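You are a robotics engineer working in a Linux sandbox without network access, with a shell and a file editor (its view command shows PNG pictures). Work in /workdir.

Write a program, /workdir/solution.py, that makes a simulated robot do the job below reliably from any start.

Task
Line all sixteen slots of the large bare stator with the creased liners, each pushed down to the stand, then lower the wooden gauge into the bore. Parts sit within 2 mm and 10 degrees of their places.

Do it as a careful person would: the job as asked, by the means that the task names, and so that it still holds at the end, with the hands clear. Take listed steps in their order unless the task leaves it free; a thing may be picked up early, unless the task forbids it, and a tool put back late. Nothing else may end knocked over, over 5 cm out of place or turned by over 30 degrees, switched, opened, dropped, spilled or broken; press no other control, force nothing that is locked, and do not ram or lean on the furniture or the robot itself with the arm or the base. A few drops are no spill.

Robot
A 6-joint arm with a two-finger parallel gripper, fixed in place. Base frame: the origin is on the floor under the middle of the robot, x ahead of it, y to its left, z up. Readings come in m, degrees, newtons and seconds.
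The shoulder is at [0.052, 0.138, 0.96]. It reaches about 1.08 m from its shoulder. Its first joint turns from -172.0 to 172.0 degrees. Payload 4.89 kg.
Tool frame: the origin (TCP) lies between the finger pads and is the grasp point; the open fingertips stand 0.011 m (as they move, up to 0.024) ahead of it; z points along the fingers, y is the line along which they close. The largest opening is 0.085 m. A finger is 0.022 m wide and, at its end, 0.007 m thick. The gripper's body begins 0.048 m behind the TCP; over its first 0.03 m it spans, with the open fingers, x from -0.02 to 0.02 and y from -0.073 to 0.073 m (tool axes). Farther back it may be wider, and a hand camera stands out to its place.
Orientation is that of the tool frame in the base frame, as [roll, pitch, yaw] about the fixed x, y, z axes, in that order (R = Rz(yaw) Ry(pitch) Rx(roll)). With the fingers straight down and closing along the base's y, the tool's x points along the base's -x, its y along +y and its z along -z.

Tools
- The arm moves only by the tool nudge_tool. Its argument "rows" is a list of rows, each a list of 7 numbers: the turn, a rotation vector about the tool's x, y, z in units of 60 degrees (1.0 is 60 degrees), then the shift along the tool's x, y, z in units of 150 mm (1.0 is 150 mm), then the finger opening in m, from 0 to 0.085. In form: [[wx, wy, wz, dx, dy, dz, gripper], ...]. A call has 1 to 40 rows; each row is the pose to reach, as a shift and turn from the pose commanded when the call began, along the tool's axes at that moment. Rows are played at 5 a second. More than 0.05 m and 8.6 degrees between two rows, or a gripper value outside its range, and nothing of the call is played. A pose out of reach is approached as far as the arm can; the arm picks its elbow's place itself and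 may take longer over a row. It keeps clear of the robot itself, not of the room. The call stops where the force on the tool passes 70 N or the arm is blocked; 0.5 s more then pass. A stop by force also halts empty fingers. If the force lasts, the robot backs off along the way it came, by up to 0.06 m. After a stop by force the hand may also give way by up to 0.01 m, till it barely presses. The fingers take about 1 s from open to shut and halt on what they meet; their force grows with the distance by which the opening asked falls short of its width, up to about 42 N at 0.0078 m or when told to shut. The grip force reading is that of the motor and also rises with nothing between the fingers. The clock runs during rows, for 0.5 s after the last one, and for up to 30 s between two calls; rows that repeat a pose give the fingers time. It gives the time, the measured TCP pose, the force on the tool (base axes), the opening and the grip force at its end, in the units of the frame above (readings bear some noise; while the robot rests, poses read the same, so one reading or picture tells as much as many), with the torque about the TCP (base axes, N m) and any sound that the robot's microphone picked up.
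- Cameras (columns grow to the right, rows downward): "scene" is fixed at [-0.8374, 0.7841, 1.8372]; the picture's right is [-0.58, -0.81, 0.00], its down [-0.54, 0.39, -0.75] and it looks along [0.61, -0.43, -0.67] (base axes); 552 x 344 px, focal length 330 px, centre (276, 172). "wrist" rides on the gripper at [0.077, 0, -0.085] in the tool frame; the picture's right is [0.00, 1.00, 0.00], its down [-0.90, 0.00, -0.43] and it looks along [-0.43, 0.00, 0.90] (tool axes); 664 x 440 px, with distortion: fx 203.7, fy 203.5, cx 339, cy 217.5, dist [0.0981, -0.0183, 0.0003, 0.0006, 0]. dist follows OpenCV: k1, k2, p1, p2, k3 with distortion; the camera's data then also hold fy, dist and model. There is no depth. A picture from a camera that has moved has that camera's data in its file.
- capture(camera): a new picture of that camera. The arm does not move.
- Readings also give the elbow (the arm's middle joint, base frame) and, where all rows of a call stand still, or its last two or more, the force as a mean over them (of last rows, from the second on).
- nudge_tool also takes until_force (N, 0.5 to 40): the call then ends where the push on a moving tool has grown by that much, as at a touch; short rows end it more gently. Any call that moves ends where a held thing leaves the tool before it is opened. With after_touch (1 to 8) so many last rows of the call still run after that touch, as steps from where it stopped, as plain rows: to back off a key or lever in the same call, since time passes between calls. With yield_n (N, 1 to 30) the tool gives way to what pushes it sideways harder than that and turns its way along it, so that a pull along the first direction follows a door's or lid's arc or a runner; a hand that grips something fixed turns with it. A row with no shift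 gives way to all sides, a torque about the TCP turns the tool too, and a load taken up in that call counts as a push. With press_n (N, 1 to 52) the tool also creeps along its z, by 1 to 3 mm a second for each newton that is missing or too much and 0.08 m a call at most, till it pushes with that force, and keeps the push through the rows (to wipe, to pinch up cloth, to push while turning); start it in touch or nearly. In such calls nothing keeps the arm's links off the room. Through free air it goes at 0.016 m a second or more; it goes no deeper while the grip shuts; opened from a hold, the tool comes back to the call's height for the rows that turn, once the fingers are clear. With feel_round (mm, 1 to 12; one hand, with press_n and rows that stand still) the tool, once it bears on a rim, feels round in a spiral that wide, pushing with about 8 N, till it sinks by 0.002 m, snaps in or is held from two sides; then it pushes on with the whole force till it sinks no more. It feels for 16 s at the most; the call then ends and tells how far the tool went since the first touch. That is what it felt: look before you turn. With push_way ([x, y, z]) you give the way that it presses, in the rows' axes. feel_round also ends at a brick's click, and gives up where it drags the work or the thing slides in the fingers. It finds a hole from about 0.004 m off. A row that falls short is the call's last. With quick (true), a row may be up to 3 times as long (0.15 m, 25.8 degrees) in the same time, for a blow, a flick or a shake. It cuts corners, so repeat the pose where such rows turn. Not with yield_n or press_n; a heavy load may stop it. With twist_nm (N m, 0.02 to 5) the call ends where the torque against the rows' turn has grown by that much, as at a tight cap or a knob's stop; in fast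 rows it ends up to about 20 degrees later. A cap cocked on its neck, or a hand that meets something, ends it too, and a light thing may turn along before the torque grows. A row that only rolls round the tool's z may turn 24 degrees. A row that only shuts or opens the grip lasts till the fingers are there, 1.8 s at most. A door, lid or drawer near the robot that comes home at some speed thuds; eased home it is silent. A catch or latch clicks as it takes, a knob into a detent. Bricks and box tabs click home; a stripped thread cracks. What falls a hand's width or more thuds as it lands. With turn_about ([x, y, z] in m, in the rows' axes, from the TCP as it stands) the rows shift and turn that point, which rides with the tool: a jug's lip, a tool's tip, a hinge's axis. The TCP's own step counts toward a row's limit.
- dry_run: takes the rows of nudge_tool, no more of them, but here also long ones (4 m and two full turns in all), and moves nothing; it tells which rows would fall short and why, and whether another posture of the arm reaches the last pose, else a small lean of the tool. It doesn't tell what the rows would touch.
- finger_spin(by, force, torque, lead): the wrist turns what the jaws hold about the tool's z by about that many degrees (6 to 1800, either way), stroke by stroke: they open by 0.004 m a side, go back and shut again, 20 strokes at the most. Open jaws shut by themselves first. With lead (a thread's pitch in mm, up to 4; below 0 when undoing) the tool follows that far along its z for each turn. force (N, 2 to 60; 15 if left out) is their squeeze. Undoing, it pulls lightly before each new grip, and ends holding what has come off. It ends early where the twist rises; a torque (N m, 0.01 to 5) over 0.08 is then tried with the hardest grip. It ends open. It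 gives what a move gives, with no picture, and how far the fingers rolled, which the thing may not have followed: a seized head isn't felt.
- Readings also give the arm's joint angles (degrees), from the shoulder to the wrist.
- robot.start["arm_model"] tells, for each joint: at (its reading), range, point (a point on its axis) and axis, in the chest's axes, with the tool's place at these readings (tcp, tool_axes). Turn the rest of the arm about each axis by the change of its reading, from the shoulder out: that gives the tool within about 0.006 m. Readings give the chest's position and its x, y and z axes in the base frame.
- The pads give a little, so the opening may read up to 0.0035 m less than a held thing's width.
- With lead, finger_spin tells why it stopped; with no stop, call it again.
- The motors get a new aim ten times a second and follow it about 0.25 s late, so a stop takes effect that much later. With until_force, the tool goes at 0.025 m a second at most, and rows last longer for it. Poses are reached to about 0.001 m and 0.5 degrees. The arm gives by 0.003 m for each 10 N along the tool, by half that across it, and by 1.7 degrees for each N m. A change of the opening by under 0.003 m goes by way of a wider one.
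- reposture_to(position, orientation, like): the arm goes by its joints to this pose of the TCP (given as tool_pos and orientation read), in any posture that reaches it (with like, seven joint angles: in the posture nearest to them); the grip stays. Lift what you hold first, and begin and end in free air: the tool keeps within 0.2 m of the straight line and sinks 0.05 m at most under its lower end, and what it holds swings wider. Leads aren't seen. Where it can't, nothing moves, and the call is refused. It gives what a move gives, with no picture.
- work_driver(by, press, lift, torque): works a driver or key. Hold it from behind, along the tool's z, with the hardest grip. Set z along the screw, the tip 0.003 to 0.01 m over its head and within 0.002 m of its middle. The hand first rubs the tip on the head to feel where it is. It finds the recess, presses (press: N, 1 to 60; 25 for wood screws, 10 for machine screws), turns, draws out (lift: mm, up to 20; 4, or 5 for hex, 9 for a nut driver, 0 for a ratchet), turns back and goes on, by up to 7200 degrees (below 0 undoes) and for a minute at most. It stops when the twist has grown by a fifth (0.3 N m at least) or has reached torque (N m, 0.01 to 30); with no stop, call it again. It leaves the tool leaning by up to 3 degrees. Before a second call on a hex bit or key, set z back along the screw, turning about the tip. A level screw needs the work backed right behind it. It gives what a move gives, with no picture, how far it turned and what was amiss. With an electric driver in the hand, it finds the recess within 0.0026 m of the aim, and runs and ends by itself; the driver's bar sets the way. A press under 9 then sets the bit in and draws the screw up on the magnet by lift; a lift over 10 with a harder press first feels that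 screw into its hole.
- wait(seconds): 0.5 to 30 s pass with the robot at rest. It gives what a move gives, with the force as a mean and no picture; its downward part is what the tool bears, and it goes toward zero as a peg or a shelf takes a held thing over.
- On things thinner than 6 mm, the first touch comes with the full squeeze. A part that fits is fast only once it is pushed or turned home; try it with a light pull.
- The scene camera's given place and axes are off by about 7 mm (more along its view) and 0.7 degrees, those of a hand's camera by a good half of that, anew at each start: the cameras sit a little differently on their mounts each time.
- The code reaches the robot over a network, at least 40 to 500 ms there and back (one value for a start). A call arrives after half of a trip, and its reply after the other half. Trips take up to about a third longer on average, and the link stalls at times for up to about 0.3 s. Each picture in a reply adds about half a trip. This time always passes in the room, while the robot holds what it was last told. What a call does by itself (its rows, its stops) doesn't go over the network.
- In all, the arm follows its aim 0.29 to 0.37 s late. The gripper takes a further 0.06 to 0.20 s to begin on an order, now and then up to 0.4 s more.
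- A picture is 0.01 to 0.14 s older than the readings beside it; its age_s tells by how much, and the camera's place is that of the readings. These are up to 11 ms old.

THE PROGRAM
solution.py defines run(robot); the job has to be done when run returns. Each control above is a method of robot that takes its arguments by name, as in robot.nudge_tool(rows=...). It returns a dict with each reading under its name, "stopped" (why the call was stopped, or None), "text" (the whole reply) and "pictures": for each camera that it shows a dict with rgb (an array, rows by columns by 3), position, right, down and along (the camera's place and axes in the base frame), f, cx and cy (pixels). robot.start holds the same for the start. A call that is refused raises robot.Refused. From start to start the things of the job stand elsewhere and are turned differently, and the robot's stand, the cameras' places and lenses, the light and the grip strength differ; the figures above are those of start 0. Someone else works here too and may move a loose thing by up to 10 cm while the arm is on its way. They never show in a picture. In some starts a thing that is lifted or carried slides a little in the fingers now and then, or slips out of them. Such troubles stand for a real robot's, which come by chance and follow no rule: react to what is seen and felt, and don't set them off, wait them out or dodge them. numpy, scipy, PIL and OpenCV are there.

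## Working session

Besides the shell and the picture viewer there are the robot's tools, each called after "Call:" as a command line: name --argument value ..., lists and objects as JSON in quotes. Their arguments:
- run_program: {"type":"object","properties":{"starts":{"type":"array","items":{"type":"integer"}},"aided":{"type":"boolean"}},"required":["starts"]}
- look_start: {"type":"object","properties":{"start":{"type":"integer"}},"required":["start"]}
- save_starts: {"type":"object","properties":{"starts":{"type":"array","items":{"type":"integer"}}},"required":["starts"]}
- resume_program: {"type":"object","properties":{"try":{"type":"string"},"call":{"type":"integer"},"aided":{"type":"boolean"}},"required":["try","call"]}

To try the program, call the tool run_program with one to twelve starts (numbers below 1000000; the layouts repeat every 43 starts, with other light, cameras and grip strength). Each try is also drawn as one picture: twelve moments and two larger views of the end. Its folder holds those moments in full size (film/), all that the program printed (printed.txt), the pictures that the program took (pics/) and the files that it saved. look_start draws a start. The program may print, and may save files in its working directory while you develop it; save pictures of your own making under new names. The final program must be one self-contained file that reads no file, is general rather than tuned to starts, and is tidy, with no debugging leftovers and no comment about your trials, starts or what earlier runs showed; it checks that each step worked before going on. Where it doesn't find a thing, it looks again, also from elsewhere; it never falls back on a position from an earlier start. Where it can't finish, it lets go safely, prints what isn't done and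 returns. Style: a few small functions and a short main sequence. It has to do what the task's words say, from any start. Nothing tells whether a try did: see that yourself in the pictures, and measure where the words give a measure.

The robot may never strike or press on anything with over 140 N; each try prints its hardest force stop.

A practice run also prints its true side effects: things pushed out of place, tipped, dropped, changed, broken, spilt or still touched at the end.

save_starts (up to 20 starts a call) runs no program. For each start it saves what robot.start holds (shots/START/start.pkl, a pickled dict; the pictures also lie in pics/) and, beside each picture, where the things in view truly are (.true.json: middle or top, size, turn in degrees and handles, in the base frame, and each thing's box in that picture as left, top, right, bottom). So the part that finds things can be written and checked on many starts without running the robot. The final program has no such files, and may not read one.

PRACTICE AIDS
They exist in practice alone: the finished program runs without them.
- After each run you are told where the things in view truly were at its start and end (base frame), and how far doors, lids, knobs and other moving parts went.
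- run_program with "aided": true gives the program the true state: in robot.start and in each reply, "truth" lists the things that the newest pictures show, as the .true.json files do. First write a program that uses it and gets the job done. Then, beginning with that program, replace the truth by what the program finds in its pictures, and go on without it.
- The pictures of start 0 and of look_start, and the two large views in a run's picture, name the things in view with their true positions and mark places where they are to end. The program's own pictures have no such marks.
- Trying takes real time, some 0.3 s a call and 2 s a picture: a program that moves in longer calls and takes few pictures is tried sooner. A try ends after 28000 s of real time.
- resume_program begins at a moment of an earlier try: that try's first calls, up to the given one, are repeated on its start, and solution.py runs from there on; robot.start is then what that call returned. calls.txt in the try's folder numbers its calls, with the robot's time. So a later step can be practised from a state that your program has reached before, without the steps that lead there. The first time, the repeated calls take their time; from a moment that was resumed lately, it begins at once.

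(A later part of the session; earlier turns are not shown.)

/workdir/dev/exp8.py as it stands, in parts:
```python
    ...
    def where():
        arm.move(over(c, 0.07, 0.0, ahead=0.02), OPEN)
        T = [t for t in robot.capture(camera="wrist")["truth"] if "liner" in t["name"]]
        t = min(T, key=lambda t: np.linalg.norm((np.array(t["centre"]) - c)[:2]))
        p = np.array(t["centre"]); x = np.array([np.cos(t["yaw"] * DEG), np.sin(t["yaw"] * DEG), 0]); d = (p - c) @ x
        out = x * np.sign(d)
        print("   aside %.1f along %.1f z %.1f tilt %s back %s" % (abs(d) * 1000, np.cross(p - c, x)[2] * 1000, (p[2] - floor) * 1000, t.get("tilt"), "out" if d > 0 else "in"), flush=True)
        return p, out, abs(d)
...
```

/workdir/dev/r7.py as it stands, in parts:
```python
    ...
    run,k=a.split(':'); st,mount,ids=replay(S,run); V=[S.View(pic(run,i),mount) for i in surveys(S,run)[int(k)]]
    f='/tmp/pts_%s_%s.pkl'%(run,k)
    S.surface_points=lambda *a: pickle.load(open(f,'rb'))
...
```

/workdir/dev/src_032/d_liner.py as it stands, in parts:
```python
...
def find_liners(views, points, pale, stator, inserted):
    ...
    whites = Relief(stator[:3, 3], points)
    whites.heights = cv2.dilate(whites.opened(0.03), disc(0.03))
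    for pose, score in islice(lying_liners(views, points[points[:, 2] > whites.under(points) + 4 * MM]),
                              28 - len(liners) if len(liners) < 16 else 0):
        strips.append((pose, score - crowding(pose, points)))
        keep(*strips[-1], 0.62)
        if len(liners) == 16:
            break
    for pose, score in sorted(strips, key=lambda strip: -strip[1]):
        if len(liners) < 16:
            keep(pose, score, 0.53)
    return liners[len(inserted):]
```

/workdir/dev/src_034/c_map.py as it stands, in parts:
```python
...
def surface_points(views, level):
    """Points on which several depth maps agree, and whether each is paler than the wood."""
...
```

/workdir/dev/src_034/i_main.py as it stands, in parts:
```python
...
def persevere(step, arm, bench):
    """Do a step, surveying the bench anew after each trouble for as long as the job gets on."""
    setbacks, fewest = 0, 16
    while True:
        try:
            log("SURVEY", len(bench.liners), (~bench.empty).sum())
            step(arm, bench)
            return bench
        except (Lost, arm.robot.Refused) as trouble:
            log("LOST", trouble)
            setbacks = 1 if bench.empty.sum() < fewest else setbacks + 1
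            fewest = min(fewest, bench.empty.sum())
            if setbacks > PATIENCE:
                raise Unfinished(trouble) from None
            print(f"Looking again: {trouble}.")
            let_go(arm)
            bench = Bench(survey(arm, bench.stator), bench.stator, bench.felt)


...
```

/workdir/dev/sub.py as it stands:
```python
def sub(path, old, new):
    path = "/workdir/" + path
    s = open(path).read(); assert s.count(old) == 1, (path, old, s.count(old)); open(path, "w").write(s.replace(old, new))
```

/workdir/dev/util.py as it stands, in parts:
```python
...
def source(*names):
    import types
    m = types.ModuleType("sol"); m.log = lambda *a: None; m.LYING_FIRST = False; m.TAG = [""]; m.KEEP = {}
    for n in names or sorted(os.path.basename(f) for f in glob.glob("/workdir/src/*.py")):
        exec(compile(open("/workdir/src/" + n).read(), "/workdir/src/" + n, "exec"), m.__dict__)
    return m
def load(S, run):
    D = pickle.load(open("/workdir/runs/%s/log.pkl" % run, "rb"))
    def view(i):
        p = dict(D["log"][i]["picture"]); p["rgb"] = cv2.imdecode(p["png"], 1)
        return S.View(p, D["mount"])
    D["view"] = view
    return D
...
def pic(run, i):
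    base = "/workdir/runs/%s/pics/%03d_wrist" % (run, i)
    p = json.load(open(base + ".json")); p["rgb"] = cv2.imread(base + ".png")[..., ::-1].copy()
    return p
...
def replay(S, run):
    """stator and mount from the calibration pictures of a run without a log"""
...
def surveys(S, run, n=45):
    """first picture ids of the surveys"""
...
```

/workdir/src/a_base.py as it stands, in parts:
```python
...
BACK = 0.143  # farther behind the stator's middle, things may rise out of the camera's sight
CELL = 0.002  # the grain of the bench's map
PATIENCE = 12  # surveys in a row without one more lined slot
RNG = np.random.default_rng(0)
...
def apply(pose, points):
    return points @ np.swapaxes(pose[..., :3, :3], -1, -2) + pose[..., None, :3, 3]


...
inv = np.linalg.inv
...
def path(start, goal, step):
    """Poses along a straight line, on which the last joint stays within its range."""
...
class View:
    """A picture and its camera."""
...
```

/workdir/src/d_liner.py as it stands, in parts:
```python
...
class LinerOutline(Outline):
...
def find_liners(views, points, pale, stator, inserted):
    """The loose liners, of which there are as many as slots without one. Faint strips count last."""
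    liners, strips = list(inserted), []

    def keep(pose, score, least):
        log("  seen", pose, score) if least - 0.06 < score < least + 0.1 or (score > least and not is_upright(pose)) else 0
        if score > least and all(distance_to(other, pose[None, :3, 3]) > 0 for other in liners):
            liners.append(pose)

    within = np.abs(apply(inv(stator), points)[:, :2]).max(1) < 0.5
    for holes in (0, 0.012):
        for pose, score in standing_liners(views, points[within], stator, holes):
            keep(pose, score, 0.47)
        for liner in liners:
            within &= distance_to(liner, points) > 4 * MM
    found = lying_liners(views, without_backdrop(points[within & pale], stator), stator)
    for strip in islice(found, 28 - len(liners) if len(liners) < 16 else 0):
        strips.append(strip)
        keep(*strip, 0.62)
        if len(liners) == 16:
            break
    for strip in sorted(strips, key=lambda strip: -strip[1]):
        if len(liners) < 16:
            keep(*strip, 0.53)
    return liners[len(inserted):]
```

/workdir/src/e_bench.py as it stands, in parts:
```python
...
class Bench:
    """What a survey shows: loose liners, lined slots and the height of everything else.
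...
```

View /tmp/a.png

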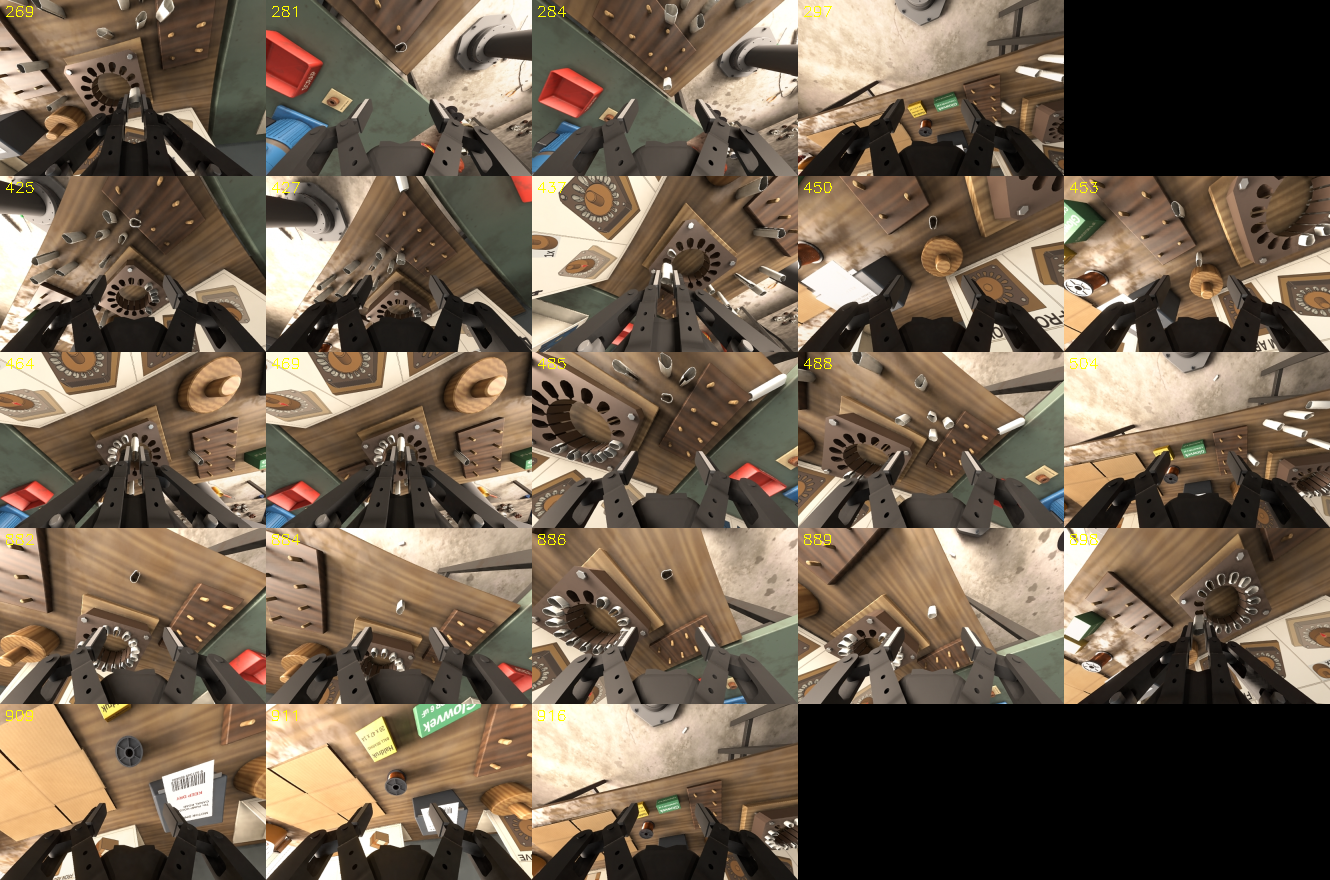

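```bash
cd /workdir/dev; sed -n '/^4[3-5][0-9] /p' ../runs/035_start273/calls.txt | tr '\n' ';' | sed 's/ s nudge_tool//g'; echo; cat > r2.py <<'E'
from util import *
S=source()
for a in sys.argv[1:]:
    run,k=a.split(':'); st,mount,ids=replay(S,run); V=[S.View(pic(run,i),mount) for i in surveys(S,run,60)[int(k)]]
    pts,pale=S.surface_points(V,st[2,3]-S.STATOR_HEIGHT)
    pickle.dump((pts,pale),open('/tmp/pts_%s_%s.pkl'%(run,k),'wb'))
    L=S.apply(np.linalg.inv(st),pts); H=np.zeros((300,500),np.float32); Pm=np.zeros((300,500),np.float32)
    ok=(np.abs(L[:,0])<0.299)&(np.abs(L[:,1])<0.499); r=(150-L[ok,0]/0.002).astype(int); c=(250-L[ok,1]/0.002).astype(int)
    np.maximum.at(H,(r,c),np.float32(L[ok,2]+0.061+0.01)); np.maximum.at(Pm,(r,c),np.float32(pale[ok]&(L[ok,2]>-0.056)))
    H=np.where(H>0,H,cv2.dilate(H,np.ones((2,2))))
    im=cv2.applyColorMap(np.uint8(np.clip(H/0.12,0,1)*255),cv2.COLORMAP_TURBO); im[H==0]=0
    cv2.imwrite('/tmp/top_%s_%s.png'%(run[-3:],k),np.hstack([im,np.dstack([np.uint8(Pm*255)]*3)]))
E
timeout 280 python3 r2.py 035_start273:1 035_start273:2 & timeout 280 python3 r2.py 035_start234:0 035_start234:1; wait; python3 -c "
import cv2,numpy as np
cv2.imwrite('/tmp/a.png',np.vstack([cv2.imread('/tmp/top_%s.png'%n) for n in ('273_1','273_2','234_0','234_1')]))"; ls ../runs/035_start273/pics | sed -n '/^4[89]/p;/^50[0-5]/p' | tr '\n' ' '
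```

```text
430 673.0;431 675.5;432 677.5;433 678.7;434 680.4;435 684.0;436 685.2;437 690.0;438 690.5 s capture;439 691.9;440 693.7;441 694.0 s capture;442 696.7;443 699.0;444 700.3;445 701.6;446 702.8;447 705.7;448 707.7;449 709.5;450 711.2;451 712.6;452 714.1;453 715.8;454 717.5;455 720.5;456 720.9 s capture;457 722.5;458 722.8 s capture;459 724.4;
485_wrist.json 485_wrist.png 488_wrist.json 488_wrist.png 504_wrist.json 504_wrist.png 
```

View /tmp/a.png

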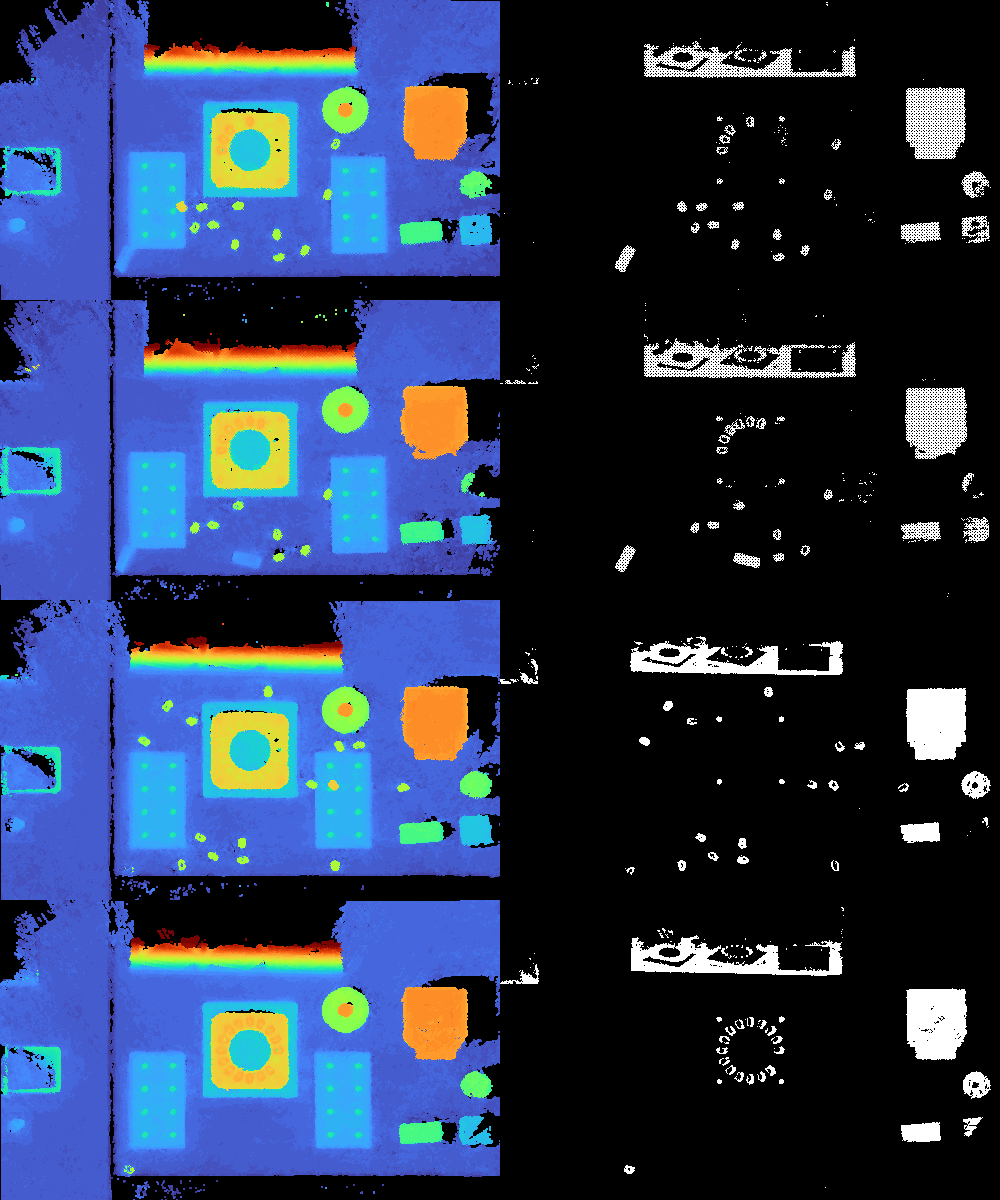

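View /workdir/runs/035_start271/film.png

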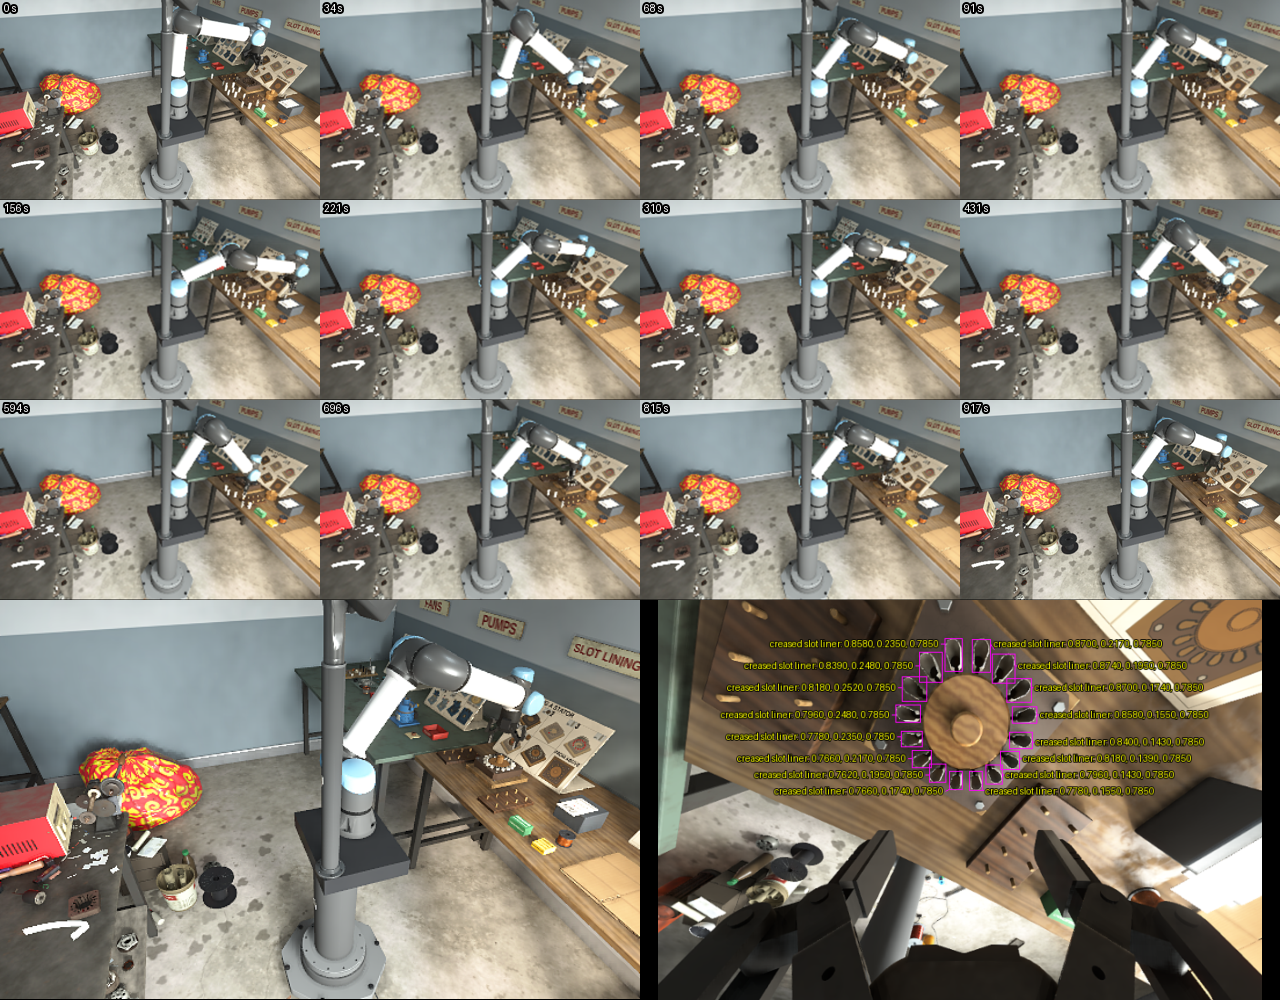

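```bash
cd /workdir/dev; cat > r7.py <<'E'
from util import *
S=source(); S.log=lambda *a: 0
ll=S.lying_liners
def spy(*a):
    for p,s in ll(*a):
        if s>0.35: print('     L',(np.linalg.inv(st)@p)[:3,3].round(3)*1000,'%.2f'%s)
        yield p,s
S.lying_liners=spy
for a in sys.argv[1:]:
    run,k=a.split(':'); st,mount,ids=replay(S,run); V=[S.View(pic(run,i),mount) for i in surveys(S,run,60)[int(k)]]
    f='/tmp/pts_%s_%s.pkl'%(run,k); sp=S.surface_points
    if os.path.exists(f): S.surface_points=lambda *a: pickle.load(open(f,'rb'))
    t=time.time(); b=S.Bench(V,st); print(a,len(b.liners),'+',(~b.empty).sum(),'%.0fs'%(time.time()-t),flush=True); S.surface_points=sp
E
timeout 280 python3 r7.py 035_start273:2 035_start273:4 > /tmp/o1 2>&1 & timeout 280 python3 r7.py 035_start234:0 035_start273:5 > /tmp/o2 2>&1; wait; cat /tmp/o1 /tmp/o2
```

```text
     L [-217.  250.  -54.] 0.82
     L [-220.    7.  -55.] 0.80
     L [ 155. -133.  -52.] 0.40
     L [-159. -468.  -46.] 0.37
     L [ -69. -437.  -22.] 0.53
     L [-154. -329.  -32.] 0.41
035_start273:2 10 + 6 52s
     L [ 153. -135.  -53.] 0.51
     L [-156. -328.  -29.] 0.43
     L [ -74. -438.  -24.] 0.46
     L [ -70. -459.  -24.] 0.39
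     L [140. 453. -58.] 0.58
035_start273:4 1 + 15 67s
035_start234:0 16 + 0 44s
     L [ -69. -441.  -27.] 0.48
     L [-156. -328.  -29.] 0.44
     L [ -59. -438.  -24.] 0.40
035_start273:5 0 + 15 75s
```

```bash
cd /workdir/dev; cp -r ../src src_035; cp ../solution.py sol_035.py; python3 - <<'E'
from sub import sub
sub("src/d_liner.py", '''    for strip in sorted(strips, key=lambda strip: -strip[1]):
        if len(liners) < 16:
            keep(*strip, 0.53)
''', '''    for pose, score in sorted(strips, key=lambda strip: -strip[1]):
        x, y, _ = (inv(stator) @ pose)[:3, 3]
        if len(liners) < 16 and x < BACK and abs(y) < 0.3:
            keep(pose, score, 0.53)
''')
sub("src/d_liner.py", '''"""The loose liners, of which there are as many as slots without one. Faint strips count last."""''',
 '''"""The loose liners, as many as there are empty slots. Faint strips count last, and only near the stator."""''')
sub("src/i_main.py", "else setbacks + 1\n", "else setbacks + (1 if bench.liners else 2)\n")
sub("src/a_base.py", "# surveys in a row without one more lined slot", "# surveys in a row without one more lined slot; those with no loose liner count twice")
E
timeout 200 python3 r7.py 035_start273:2 | tail -1; cd ..; python3 dev/final.py; python3 -c "import solution"
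```

```text
035_start273:2 9 + 6 66s
1406 lines; long: []
129 functions; longest: [(25, 'shoved'), (25, 'find_liners'), (24, 'match'), (24, 'in_hand'), (23, 'move'), (22, 'plan_push'), (20, 'rake'), (20, 'calibrate'), (20, '__init__'), (19, 'put_down'), (18, 'set_gauge'), (18, 'push_home')]
unused globals set()
```

Call:
run_program --starts '[248,253,255,247,220,236,243]'

```text
start 248: the program ran to its end; ended at 999 s after 546 calls; force stops 0; side effects: none; picture: runs/036_start248/film.png
truly, at the start (base frame, m): creased slot liner middle [0.168, 0.588, 0.765], turned -167.0 degrees; creased slot liner middle [0.398, 0.824, 0.765], turned 141.0 degrees; creased slot liner middle [0.247, 0.802, 0.765], turned 130.0 degrees; creased slot liner middle [0.547, 0.579, 0.765], turned 176.0 degrees; creased slot liner middle [0.138, 0.639, 0.765], turned -55.0 degrees; creased slot liner middle [0.477, 0.777, 0.765], turned -20.0 degrees; creased slot liner middle [0.306, 0.83, 0.765], turned 142.0 degrees; creased slot liner middle [0.214, 0.781, 0.765], turned 90.0 degrees; creased slot liner middle [0.244, 0.584, 0.765], turned 14.0 degrees; creased slot liner middle [0.296, 0.496, 0.765], turned -41.0 degrees; creased slot liner middle [0.484, 0.285, 0.765], turned -120.0 degrees; creased slot liner middle [0.396, 0.768, 0.765], turned -113.0 degrees; creased slot liner middle [0.439, 0.343, 0.765], turned -127.0 degrees; creased slot liner middle [0.354, 0.421, 0.765], turned 76.0 degrees; creased slot liner middle [0.327, 0.561, 0.765], turned 60.0 degrees; creased slot liner middle [0.603, 0.606, 0.765], turned 177.0 degrees
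truly, at the end (base frame, m): creased slot liner middle [0.401, 0.606, 0.785], turned -134.0 degrees; creased slot liner middle [0.441, 0.702, 0.785], turned 89.0 degrees; creased slot liner middle [0.4, 0.686, 0.785], turned 137.0 degrees; creased slot liner middle [0.497, 0.646, 0.785], turned 0.0 degrees; creased slot liner middle [0.384, 0.646, 0.785], turned -179.0 degrees; creased slot liner middle [0.462, 0.698, 0.785], turned 67.0 degrees; creased slot liner middle [0.419, 0.698, 0.785], turned 113.0 degrees; creased slot liner middle [0.388, 0.667, 0.785], turned 158.0 degrees; creased slot liner middle [0.493, 0.624, 0.785], turned -23.0 degrees; creased slot liner middle [0.48, 0.606, 0.785], turned -44.0 degrees; creased slot liner middle [0.462, 0.593, 0.785], turned -67.0 degrees; creased slot liner middle [0.48, 0.685, 0.785], turned 45.0 degrees; creased slot liner middle [0.44, 0.589, 0.785], turned -90.0 degrees; creased slot liner middle [0.419, 0.593, 0.785], turned -113.0 degrees; creased slot liner middle [0.389, 0.624, 0.785], turned -156.0 degrees; creased slot liner middle [0.493, 0.667, 0.785], turned 22.0 degrees
All sixteen slots are lined and the gauge is in the bore.

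start 253: the program ran to its end; ended at 1079 s after 696 calls; force stops 0; side effects: none; picture: runs/036_start253/film.png
truly, at the start (base frame, m): creased slot liner middle [0.163, 0.658, 0.765], turned 64.0 degrees; creased slot liner middle [0.303, 0.612, 0.765], turned -128.0 degrees; creased slot liner middle [0.306, 0.873, 0.765], turned -104.0 degrees; creased slot liner middle [0.32, 0.799, 0.779], turned 136.0 degrees; creased slot liner middle [0.375, 0.894, 0.765], turned 82.0 degrees; creased slot liner middle [0.152, 0.704, 0.765], turned -5.0 degrees; creased slot liner middle [0.517, 0.805, 0.765], turned -135.0 degrees; creased slot liner middle [0.287, 0.738, 0.765], turned 64.0 degrees; creased slot liner middle [0.321, 0.574, 0.765], turned 39.0 degrees; creased slot liner middle [0.271, 0.573, 0.765], turned -11.0 degrees; creased slot liner middle [0.388, 0.544, 0.765], turned 105.0 degrees; creased slot liner middle [0.398, 0.437, 0.765], turned 105.0 degrees; creased slot liner middle [0.376, 0.61, 0.765], turned 32.0 degrees; creased slot liner middle [0.489, 0.506, 0.779], turned 154.0 degrees; creased slot liner middle [0.72, 0.612, 0.765], turned -72.0 degrees; creased slot liner middle [0.287, 0.639, 0.765], turned 30.0 degrees
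truly, at the end (base frame, m): creased slot liner middle [0.388, 0.695, 0.785], turned -156.0 degrees; creased slot liner middle [0.4, 0.677, 0.785], turned -136.0 degrees; creased slot liner middle [0.419, 0.768, 0.785], turned 113.0 degrees; creased slot liner middle [0.462, 0.769, 0.785], turned 66.0 degrees; creased slot liner middle [0.441, 0.773, 0.785], turned 89.0 degrees; creased slot liner middle [0.388, 0.738, 0.785], turned 157.0 degrees; creased slot liner middle [0.48, 0.756, 0.785], turned 45.0 degrees; creased slot liner middle [0.4, 0.756, 0.785], turned 136.0 degrees; creased slot liner middle [0.48, 0.676, 0.785], turned -45.0 degrees; creased slot liner middle [0.419, 0.664, 0.785], turned -113.0 degrees; creased slot liner middle [0.462, 0.664, 0.785], turned -67.0 degrees; creased slot liner middle [0.441, 0.66, 0.785], turned -89.0 degrees; creased slot liner middle [0.497, 0.717, 0.785], turned 0.0 degrees; creased slot liner middle [0.493, 0.695, 0.785], turned -23.0 degrees; creased slot liner middle [0.493, 0.738, 0.785], turned 22.0 degrees; creased slot liner middle [0.384, 0.716, 0.785], turned 178.0 degrees
Looking again: something slipped out of the fingers.
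All sixteen slots are lined and the gauge is in the bore.

start 255: the program ran to its end; ended at 922 s after 565 calls; force stops 0; side effects: none; picture: runs/036_start255/film.png
truly, at the start (base frame, m): creased slot liner middle [0.158, 0.835, 0.765], turned -70.0 degrees; creased slot liner middle [0.091, 0.731, 0.779], turned -23.0 degrees; creased slot liner middle [0.135, 0.545, 0.765], turned -51.0 degrees; creased slot liner middle [0.038, 0.639, 0.779], turned -107.0 degrees; creased slot liner middle [0.077, 0.582, 0.765], turned -6.0 degrees; creased slot liner middle [0.104, 0.877, 0.765], turned -63.0 degrees; creased slot liner middle [0.193, 0.564, 0.765], turned 128.0 degrees; creased slot liner middle [0.144, 0.631, 0.765], turned -79.0 degrees; creased slot liner middle [0.21, 0.461, 0.765], turned -98.0 degrees; creased slot liner middle [0.403, 0.416, 0.765], turned 173.0 degrees; creased slot liner middle [0.477, 0.514, 0.765], turned 7.0 degrees; creased slot liner middle [0.168, 0.507, 0.765], turned -67.0 degrees; creased slot liner middle [0.232, 0.544, 0.765], turned 97.0 degrees; creased slot liner middle [0.126, 0.496, 0.765], turned -168.0 degrees; creased slot liner middle [0.202, 0.525, 0.765], turned -135.0 degrees; creased slot liner middle [0.321, 0.455, 0.779], turned -87.0 degrees
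truly, at the end (base frame, m): creased slot liner middle [0.264, 0.738, 0.785], turned 90.0 degrees; creased slot liner middle [0.212, 0.703, 0.785], turned 159.0 degrees; creased slot liner middle [0.224, 0.641, 0.785], turned -135.0 degrees; creased slot liner middle [0.224, 0.721, 0.785], turned 134.0 degrees; creased slot liner middle [0.212, 0.66, 0.785], turned -158.0 degrees; creased slot liner middle [0.242, 0.733, 0.785], turned 113.0 degrees; creased slot liner middle [0.316, 0.702, 0.785], turned 22.0 degrees; creased slot liner middle [0.285, 0.733, 0.785], turned 69.0 degrees; creased slot liner middle [0.286, 0.629, 0.785], turned -68.0 degrees; creased slot liner middle [0.304, 0.641, 0.785], turned -45.0 degrees; creased slot liner middle [0.303, 0.721, 0.785], turned 45.0 degrees; creased slot liner middle [0.242, 0.629, 0.785], turned -113.0 degrees; creased slot liner middle [0.32, 0.681, 0.785], turned 0.0 degrees; creased slot liner middle [0.264, 0.624, 0.785], turned -90.0 degrees; creased slot liner middle [0.207, 0.681, 0.785], turned -180.0 degrees; creased slot liner middle [0.316, 0.659, 0.785], turned -23.0 degrees
All sixteen slots are lined and the gauge is in the bore.

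start 247: the program ran to its end; ended at 1016 s after 627 calls; force stops 0; side effects: none; picture: runs/036_start247/film.png
truly, at the start (base frame, m): creased slot liner middle [0.647, -0.147, 0.765], turned 93.0 degrees; creased slot liner middle [0.588, -0.119, 0.765], turned -77.0 degrees; creased slot liner middle [0.476, -0.374, 0.765], turned 115.0 degrees; creased slot liner middle [0.689, -0.21, 0.765], turned -113.0 degrees; creased slot liner middle [0.656, -0.233, 0.779], turned -96.0 degrees; creased slot liner middle [0.426, -0.31, 0.765], turned 166.0 degrees; creased slot liner middle [0.429, -0.402, 0.765], turned 119.0 degrees; creased slot liner middle [0.478, -0.257, 0.765], turned -108.0 degrees; creased slot liner middle [0.349, -0.461, 0.779], turned -82.0 degrees; creased slot liner middle [0.449, -0.543, 0.779], turned 61.0 degrees; creased slot liner middle [0.482, -0.329, 0.765], turned -28.0 degrees; creased slot liner middle [0.304, -0.584, 0.765], turned 1.0 degrees; creased slot liner middle [0.343, -0.605, 0.765], turned -154.0 degrees; creased slot liner middle [0.234, -0.483, 0.765], turned -31.0 degrees; creased slot liner middle [0.288, -0.459, 0.779], turned 46.0 degrees; creased slot liner middle [0.414, -0.603, 0.746], turned -30.0 degrees
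truly, at the end (base frame, m): creased slot liner middle [0.627, -0.419, 0.785], turned 20.0 degrees; creased slot liner middle [0.597, -0.388, 0.785], turned 67.0 degrees; creased slot liner middle [0.553, -0.493, 0.785], turned -111.0 degrees; creased slot liner middle [0.632, -0.44, 0.785], turned 0.0 degrees; creased slot liner middle [0.627, -0.462, 0.785], turned -21.0 degrees; creased slot liner middle [0.535, -0.4, 0.785], turned 135.0 degrees; creased slot liner middle [0.523, -0.462, 0.785], turned -158.0 degrees; creased slot liner middle [0.575, -0.384, 0.785], turned 91.0 degrees; creased slot liner middle [0.535, -0.481, 0.785], turned -135.0 degrees; creased slot liner middle [0.575, -0.497, 0.785], turned -90.0 degrees; creased slot liner middle [0.615, -0.401, 0.785], turned 45.0 degrees; creased slot liner middle [0.615, -0.48, 0.785], turned -44.0 degrees; creased slot liner middle [0.596, -0.493, 0.785], turned -67.0 degrees; creased slot liner middle [0.518, -0.44, 0.785], turned 180.0 degrees; creased slot liner middle [0.523, -0.419, 0.785], turned 157.0 degrees; creased slot liner middle [0.553, -0.389, 0.785], turned 113.0 degrees
All sixteen slots are lined and the gauge is in the bore.

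start 220: the program ran to its end; ended at 1207 s after 771 calls; force stops 0; side effects: none; picture: runs/036_start220/film.png
truly, at the start (base frame, m): creased slot liner middle [0.233, 0.526, 0.765], turned 158.0 degrees; creased slot liner middle [0.216, 0.582, 0.765], turned -40.0 degrees; creased slot liner middle [0.265, 0.685, 0.779], turned -70.0 degrees; creased slot liner middle [0.177, 0.507, 0.765], turned 111.0 degrees; creased slot liner middle [0.285, 0.413, 0.765], turned -126.0 degrees; creased slot liner middle [0.319, 0.748, 0.765], turned 166.0 degrees; creased slot liner middle [0.066, 0.612, 0.765], turned 163.0 degrees; creased slot liner middle [0.403, 0.29, 0.765], turned -156.0 degrees; creased slot liner middle [0.568, 0.395, 0.765], turned 76.0 degrees; creased slot liner middle [0.467, 0.524, 0.762], turned 111.0 degrees; creased slot liner middle [0.323, 0.506, 0.765], turned -133.0 degrees; creased slot liner middle [0.457, 0.302, 0.765], turned 22.0 degrees; creased slot liner middle [0.283, 0.515, 0.765], turned -43.0 degrees; creased slot liner middle [0.614, 0.434, 0.765], turned -17.0 degrees; creased slot liner middle [0.295, 0.484, 0.765], turned 50.0 degrees; wooden bore gauge middle [0.595, 0.536, 0.777], turned 132.0 degrees
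truly, at the end (base frame, m): creased slot liner middle [0.353, 0.589, 0.785], turned -158.0 degrees; creased slot liner middle [0.353, 0.632, 0.785], turned 158.0 degrees; creased slot liner middle [0.427, 0.663, 0.785], turned 68.0 degrees; creased slot liner middle [0.405, 0.667, 0.785], turned 90.0 degrees; creased slot liner middle [0.365, 0.57, 0.785], turned -135.0 degrees; creased slot liner middle [0.445, 0.571, 0.785], turned -45.0 degrees; creased slot liner middle [0.383, 0.662, 0.785], turned 114.0 degrees; creased slot liner middle [0.405, 0.554, 0.785], turned -90.0 degrees; creased slot liner middle [0.427, 0.558, 0.785], turned -67.0 degrees; creased slot liner middle [0.445, 0.65, 0.785], turned 46.0 degrees; creased slot liner middle [0.383, 0.558, 0.785], turned -112.0 degrees; creased slot liner middle [0.365, 0.65, 0.785], turned 135.0 degrees; creased slot liner middle [0.458, 0.589, 0.785], turned -22.0 degrees; creased slot liner middle [0.349, 0.61, 0.785], turned -180.0 degrees; creased slot liner middle [0.457, 0.632, 0.785], turned 22.0 degrees; creased slot liner middle [0.462, 0.61, 0.785], turned 0.0 degrees
Looking again: 1 of the slots could not be lined.
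All sixteen slots are lined and the gauge is in the bore.

start 236: the program ran to its end; ended at 1003 s after 623 calls; force stops 0; side effects: none; picture: runs/036_start236/film.png
truly, at the start (base frame, m): creased slot liner middle [0.336, 0.845, 0.76], turned 139.0 degrees; creased slot liner middle [0.238, 0.886, 0.779], turned -51.0 degrees; creased slot liner middle [0.186, 0.91, 0.75], turned -44.0 degrees; creased slot liner middle [0.086, 0.796, 0.765], turned 129.0 degrees; creased slot liner middle [0.104, 0.785, 0.746], turned -37.0 degrees; creased slot liner middle [0.27, 0.599, 0.765], turned 98.0 degrees; creased slot liner middle [0.319, 0.574, 0.765], turned 1.0 degrees; creased slot liner middle [0.29, 0.657, 0.765], turned -144.0 degrees; creased slot liner middle [0.441, 0.408, 0.765], turned 159.0 degrees; creased slot liner middle [0.19, 0.631, 0.765], turned -164.0 degrees; creased slot liner middle [0.356, 0.489, 0.765], turned 87.0 degrees; creased slot liner middle [0.437, 0.89, 0.765], turned -12.0 degrees; creased slot liner middle [0.362, 0.616, 0.765], turned -81.0 degrees; creased slot liner middle [0.288, 0.544, 0.765], turned -34.0 degrees; creased slot liner middle [0.511, 0.637, 0.779], turned 172.0 degrees; creased slot liner middle [0.596, 0.56, 0.765], turned -50.0 degrees
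truly, at the end (base frame, m): creased slot liner middle [0.365, 0.711, 0.785], turned -134.0 degrees; creased slot liner middle [0.405, 0.808, 0.785], turned 89.0 degrees; creased slot liner middle [0.384, 0.699, 0.785], turned -112.0 degrees; creased slot liner middle [0.384, 0.804, 0.785], turned 112.0 degrees; creased slot liner middle [0.353, 0.73, 0.785], turned -158.0 degrees; creased slot liner middle [0.349, 0.752, 0.785], turned 179.0 degrees; creased slot liner middle [0.457, 0.73, 0.785], turned -23.0 degrees; creased slot liner middle [0.365, 0.792, 0.785], turned 135.0 degrees; creased slot liner middle [0.405, 0.695, 0.785], turned -89.0 degrees; creased slot liner middle [0.353, 0.773, 0.785], turned 158.0 degrees; creased slot liner middle [0.427, 0.699, 0.785], turned -67.0 degrees; creased slot liner middle [0.427, 0.804, 0.785], turned 67.0 degrees; creased slot liner middle [0.462, 0.752, 0.785], turned 0.0 degrees; creased slot liner middle [0.445, 0.712, 0.785], turned -45.0 degrees; creased slot liner middle [0.457, 0.773, 0.785], turned 22.0 degrees; creased slot liner middle [0.445, 0.792, 0.785], turned 45.0 degrees
All sixteen slots are lined and the gauge is in the bore.

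start 243: the program ran to its end; ended at 1274 s after 763 calls; force stops 0; side effects: none; picture: runs/036_start243/film.png
truly, at the start (base frame, m): creased slot liner middle [0.15, 0.542, 0.765], turned -174.0 degrees; creased slot liner middle [0.059, 0.624, 0.765], turned -104.0 degrees; creased slot liner middle [0.198, 0.791, 0.779], turned 83.0 degrees; creased slot liner middle [0.355, 0.829, 0.765], turned -176.0 degrees; creased slot liner middle [0.237, 0.513, 0.765], turned 131.0 degrees; creased slot liner middle [0.292, 0.541, 0.765], turned 113.0 degrees; creased slot liner middle [0.093, 0.803, 0.765], turned 135.0 degrees; creased slot liner middle [0.301, 0.826, 0.765], turned 82.0 degrees; creased slot liner middle [0.469, 0.568, 0.771], turned -39.0 degrees; creased slot liner middle [0.419, 0.453, 0.779], turned -60.0 degrees; creased slot liner middle [0.438, 0.527, 0.779], turned 144.0 degrees; creased slot liner middle [0.22, 0.451, 0.765], turned 125.0 degrees; creased slot liner middle [0.327, 0.513, 0.765], turned 42.0 degrees; creased slot liner middle [0.2, 0.583, 0.765], turned 71.0 degrees; creased slot liner middle [0.295, 0.415, 0.765], turned 138.0 degrees; creased slot liner middle [0.313, 0.369, 0.765], turned -140.0 degrees
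truly, at the end (base frame, m): creased slot liner middle [0.282, 0.703, 0.785], turned 158.0 degrees; creased slot liner middle [0.356, 0.733, 0.785], turned 69.0 degrees; creased slot liner middle [0.295, 0.721, 0.785], turned 136.0 degrees; creased slot liner middle [0.294, 0.641, 0.785], turned -136.0 degrees; creased slot liner middle [0.282, 0.659, 0.785], turned -155.0 degrees; creased slot liner middle [0.374, 0.721, 0.785], turned 44.0 degrees; creased slot liner middle [0.313, 0.733, 0.785], turned 113.0 degrees; creased slot liner middle [0.335, 0.738, 0.785], turned 90.0 degrees; creased slot liner middle [0.334, 0.624, 0.785], turned -90.0 degrees; creased slot liner middle [0.387, 0.659, 0.785], turned -23.0 degrees; creased slot liner middle [0.386, 0.703, 0.785], turned 22.0 degrees; creased slot liner middle [0.313, 0.629, 0.785], turned -113.0 degrees; creased slot liner middle [0.391, 0.681, 0.785], turned -1.0 degrees; creased slot liner middle [0.278, 0.681, 0.785], turned -180.0 degrees; creased slot liner middle [0.374, 0.641, 0.785], turned -45.0 degrees; creased slot liner middle [0.356, 0.629, 0.785], turned -68.0 degrees
Looking again: something slipped out of the fingers.
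All sixteen slots are lined and the gauge is in the bore.
```

```bash
cd /workdir; cmp solution.py runs/036_start248/solution.py && echo "solution.py is the tested file"; ls runs | tail -8; python3 - <<'E'
import cv2, numpy as np, glob
ims=[]
for d in sorted(glob.glob('runs/036_*')):
    im=cv2.imread(d+'/film.png')[600:,640:][:, 100:540].copy(); cv2.putText(im,d[-3:],(5,390),0,0.9,(0,255,0),2); ims.append(im)
while len(ims)%4: ims.append(ims[0]*0)
cv2.imwrite('/tmp/a.png',np.vstack([np.hstack(ims[i:i+4]) for i in range(0,len(ims),4)]))
E
```

```text
solution.py is the tested file
035_start273
036_start220
036_start236
036_start243
036_start247
036_start248
036_start253
036_start255
```

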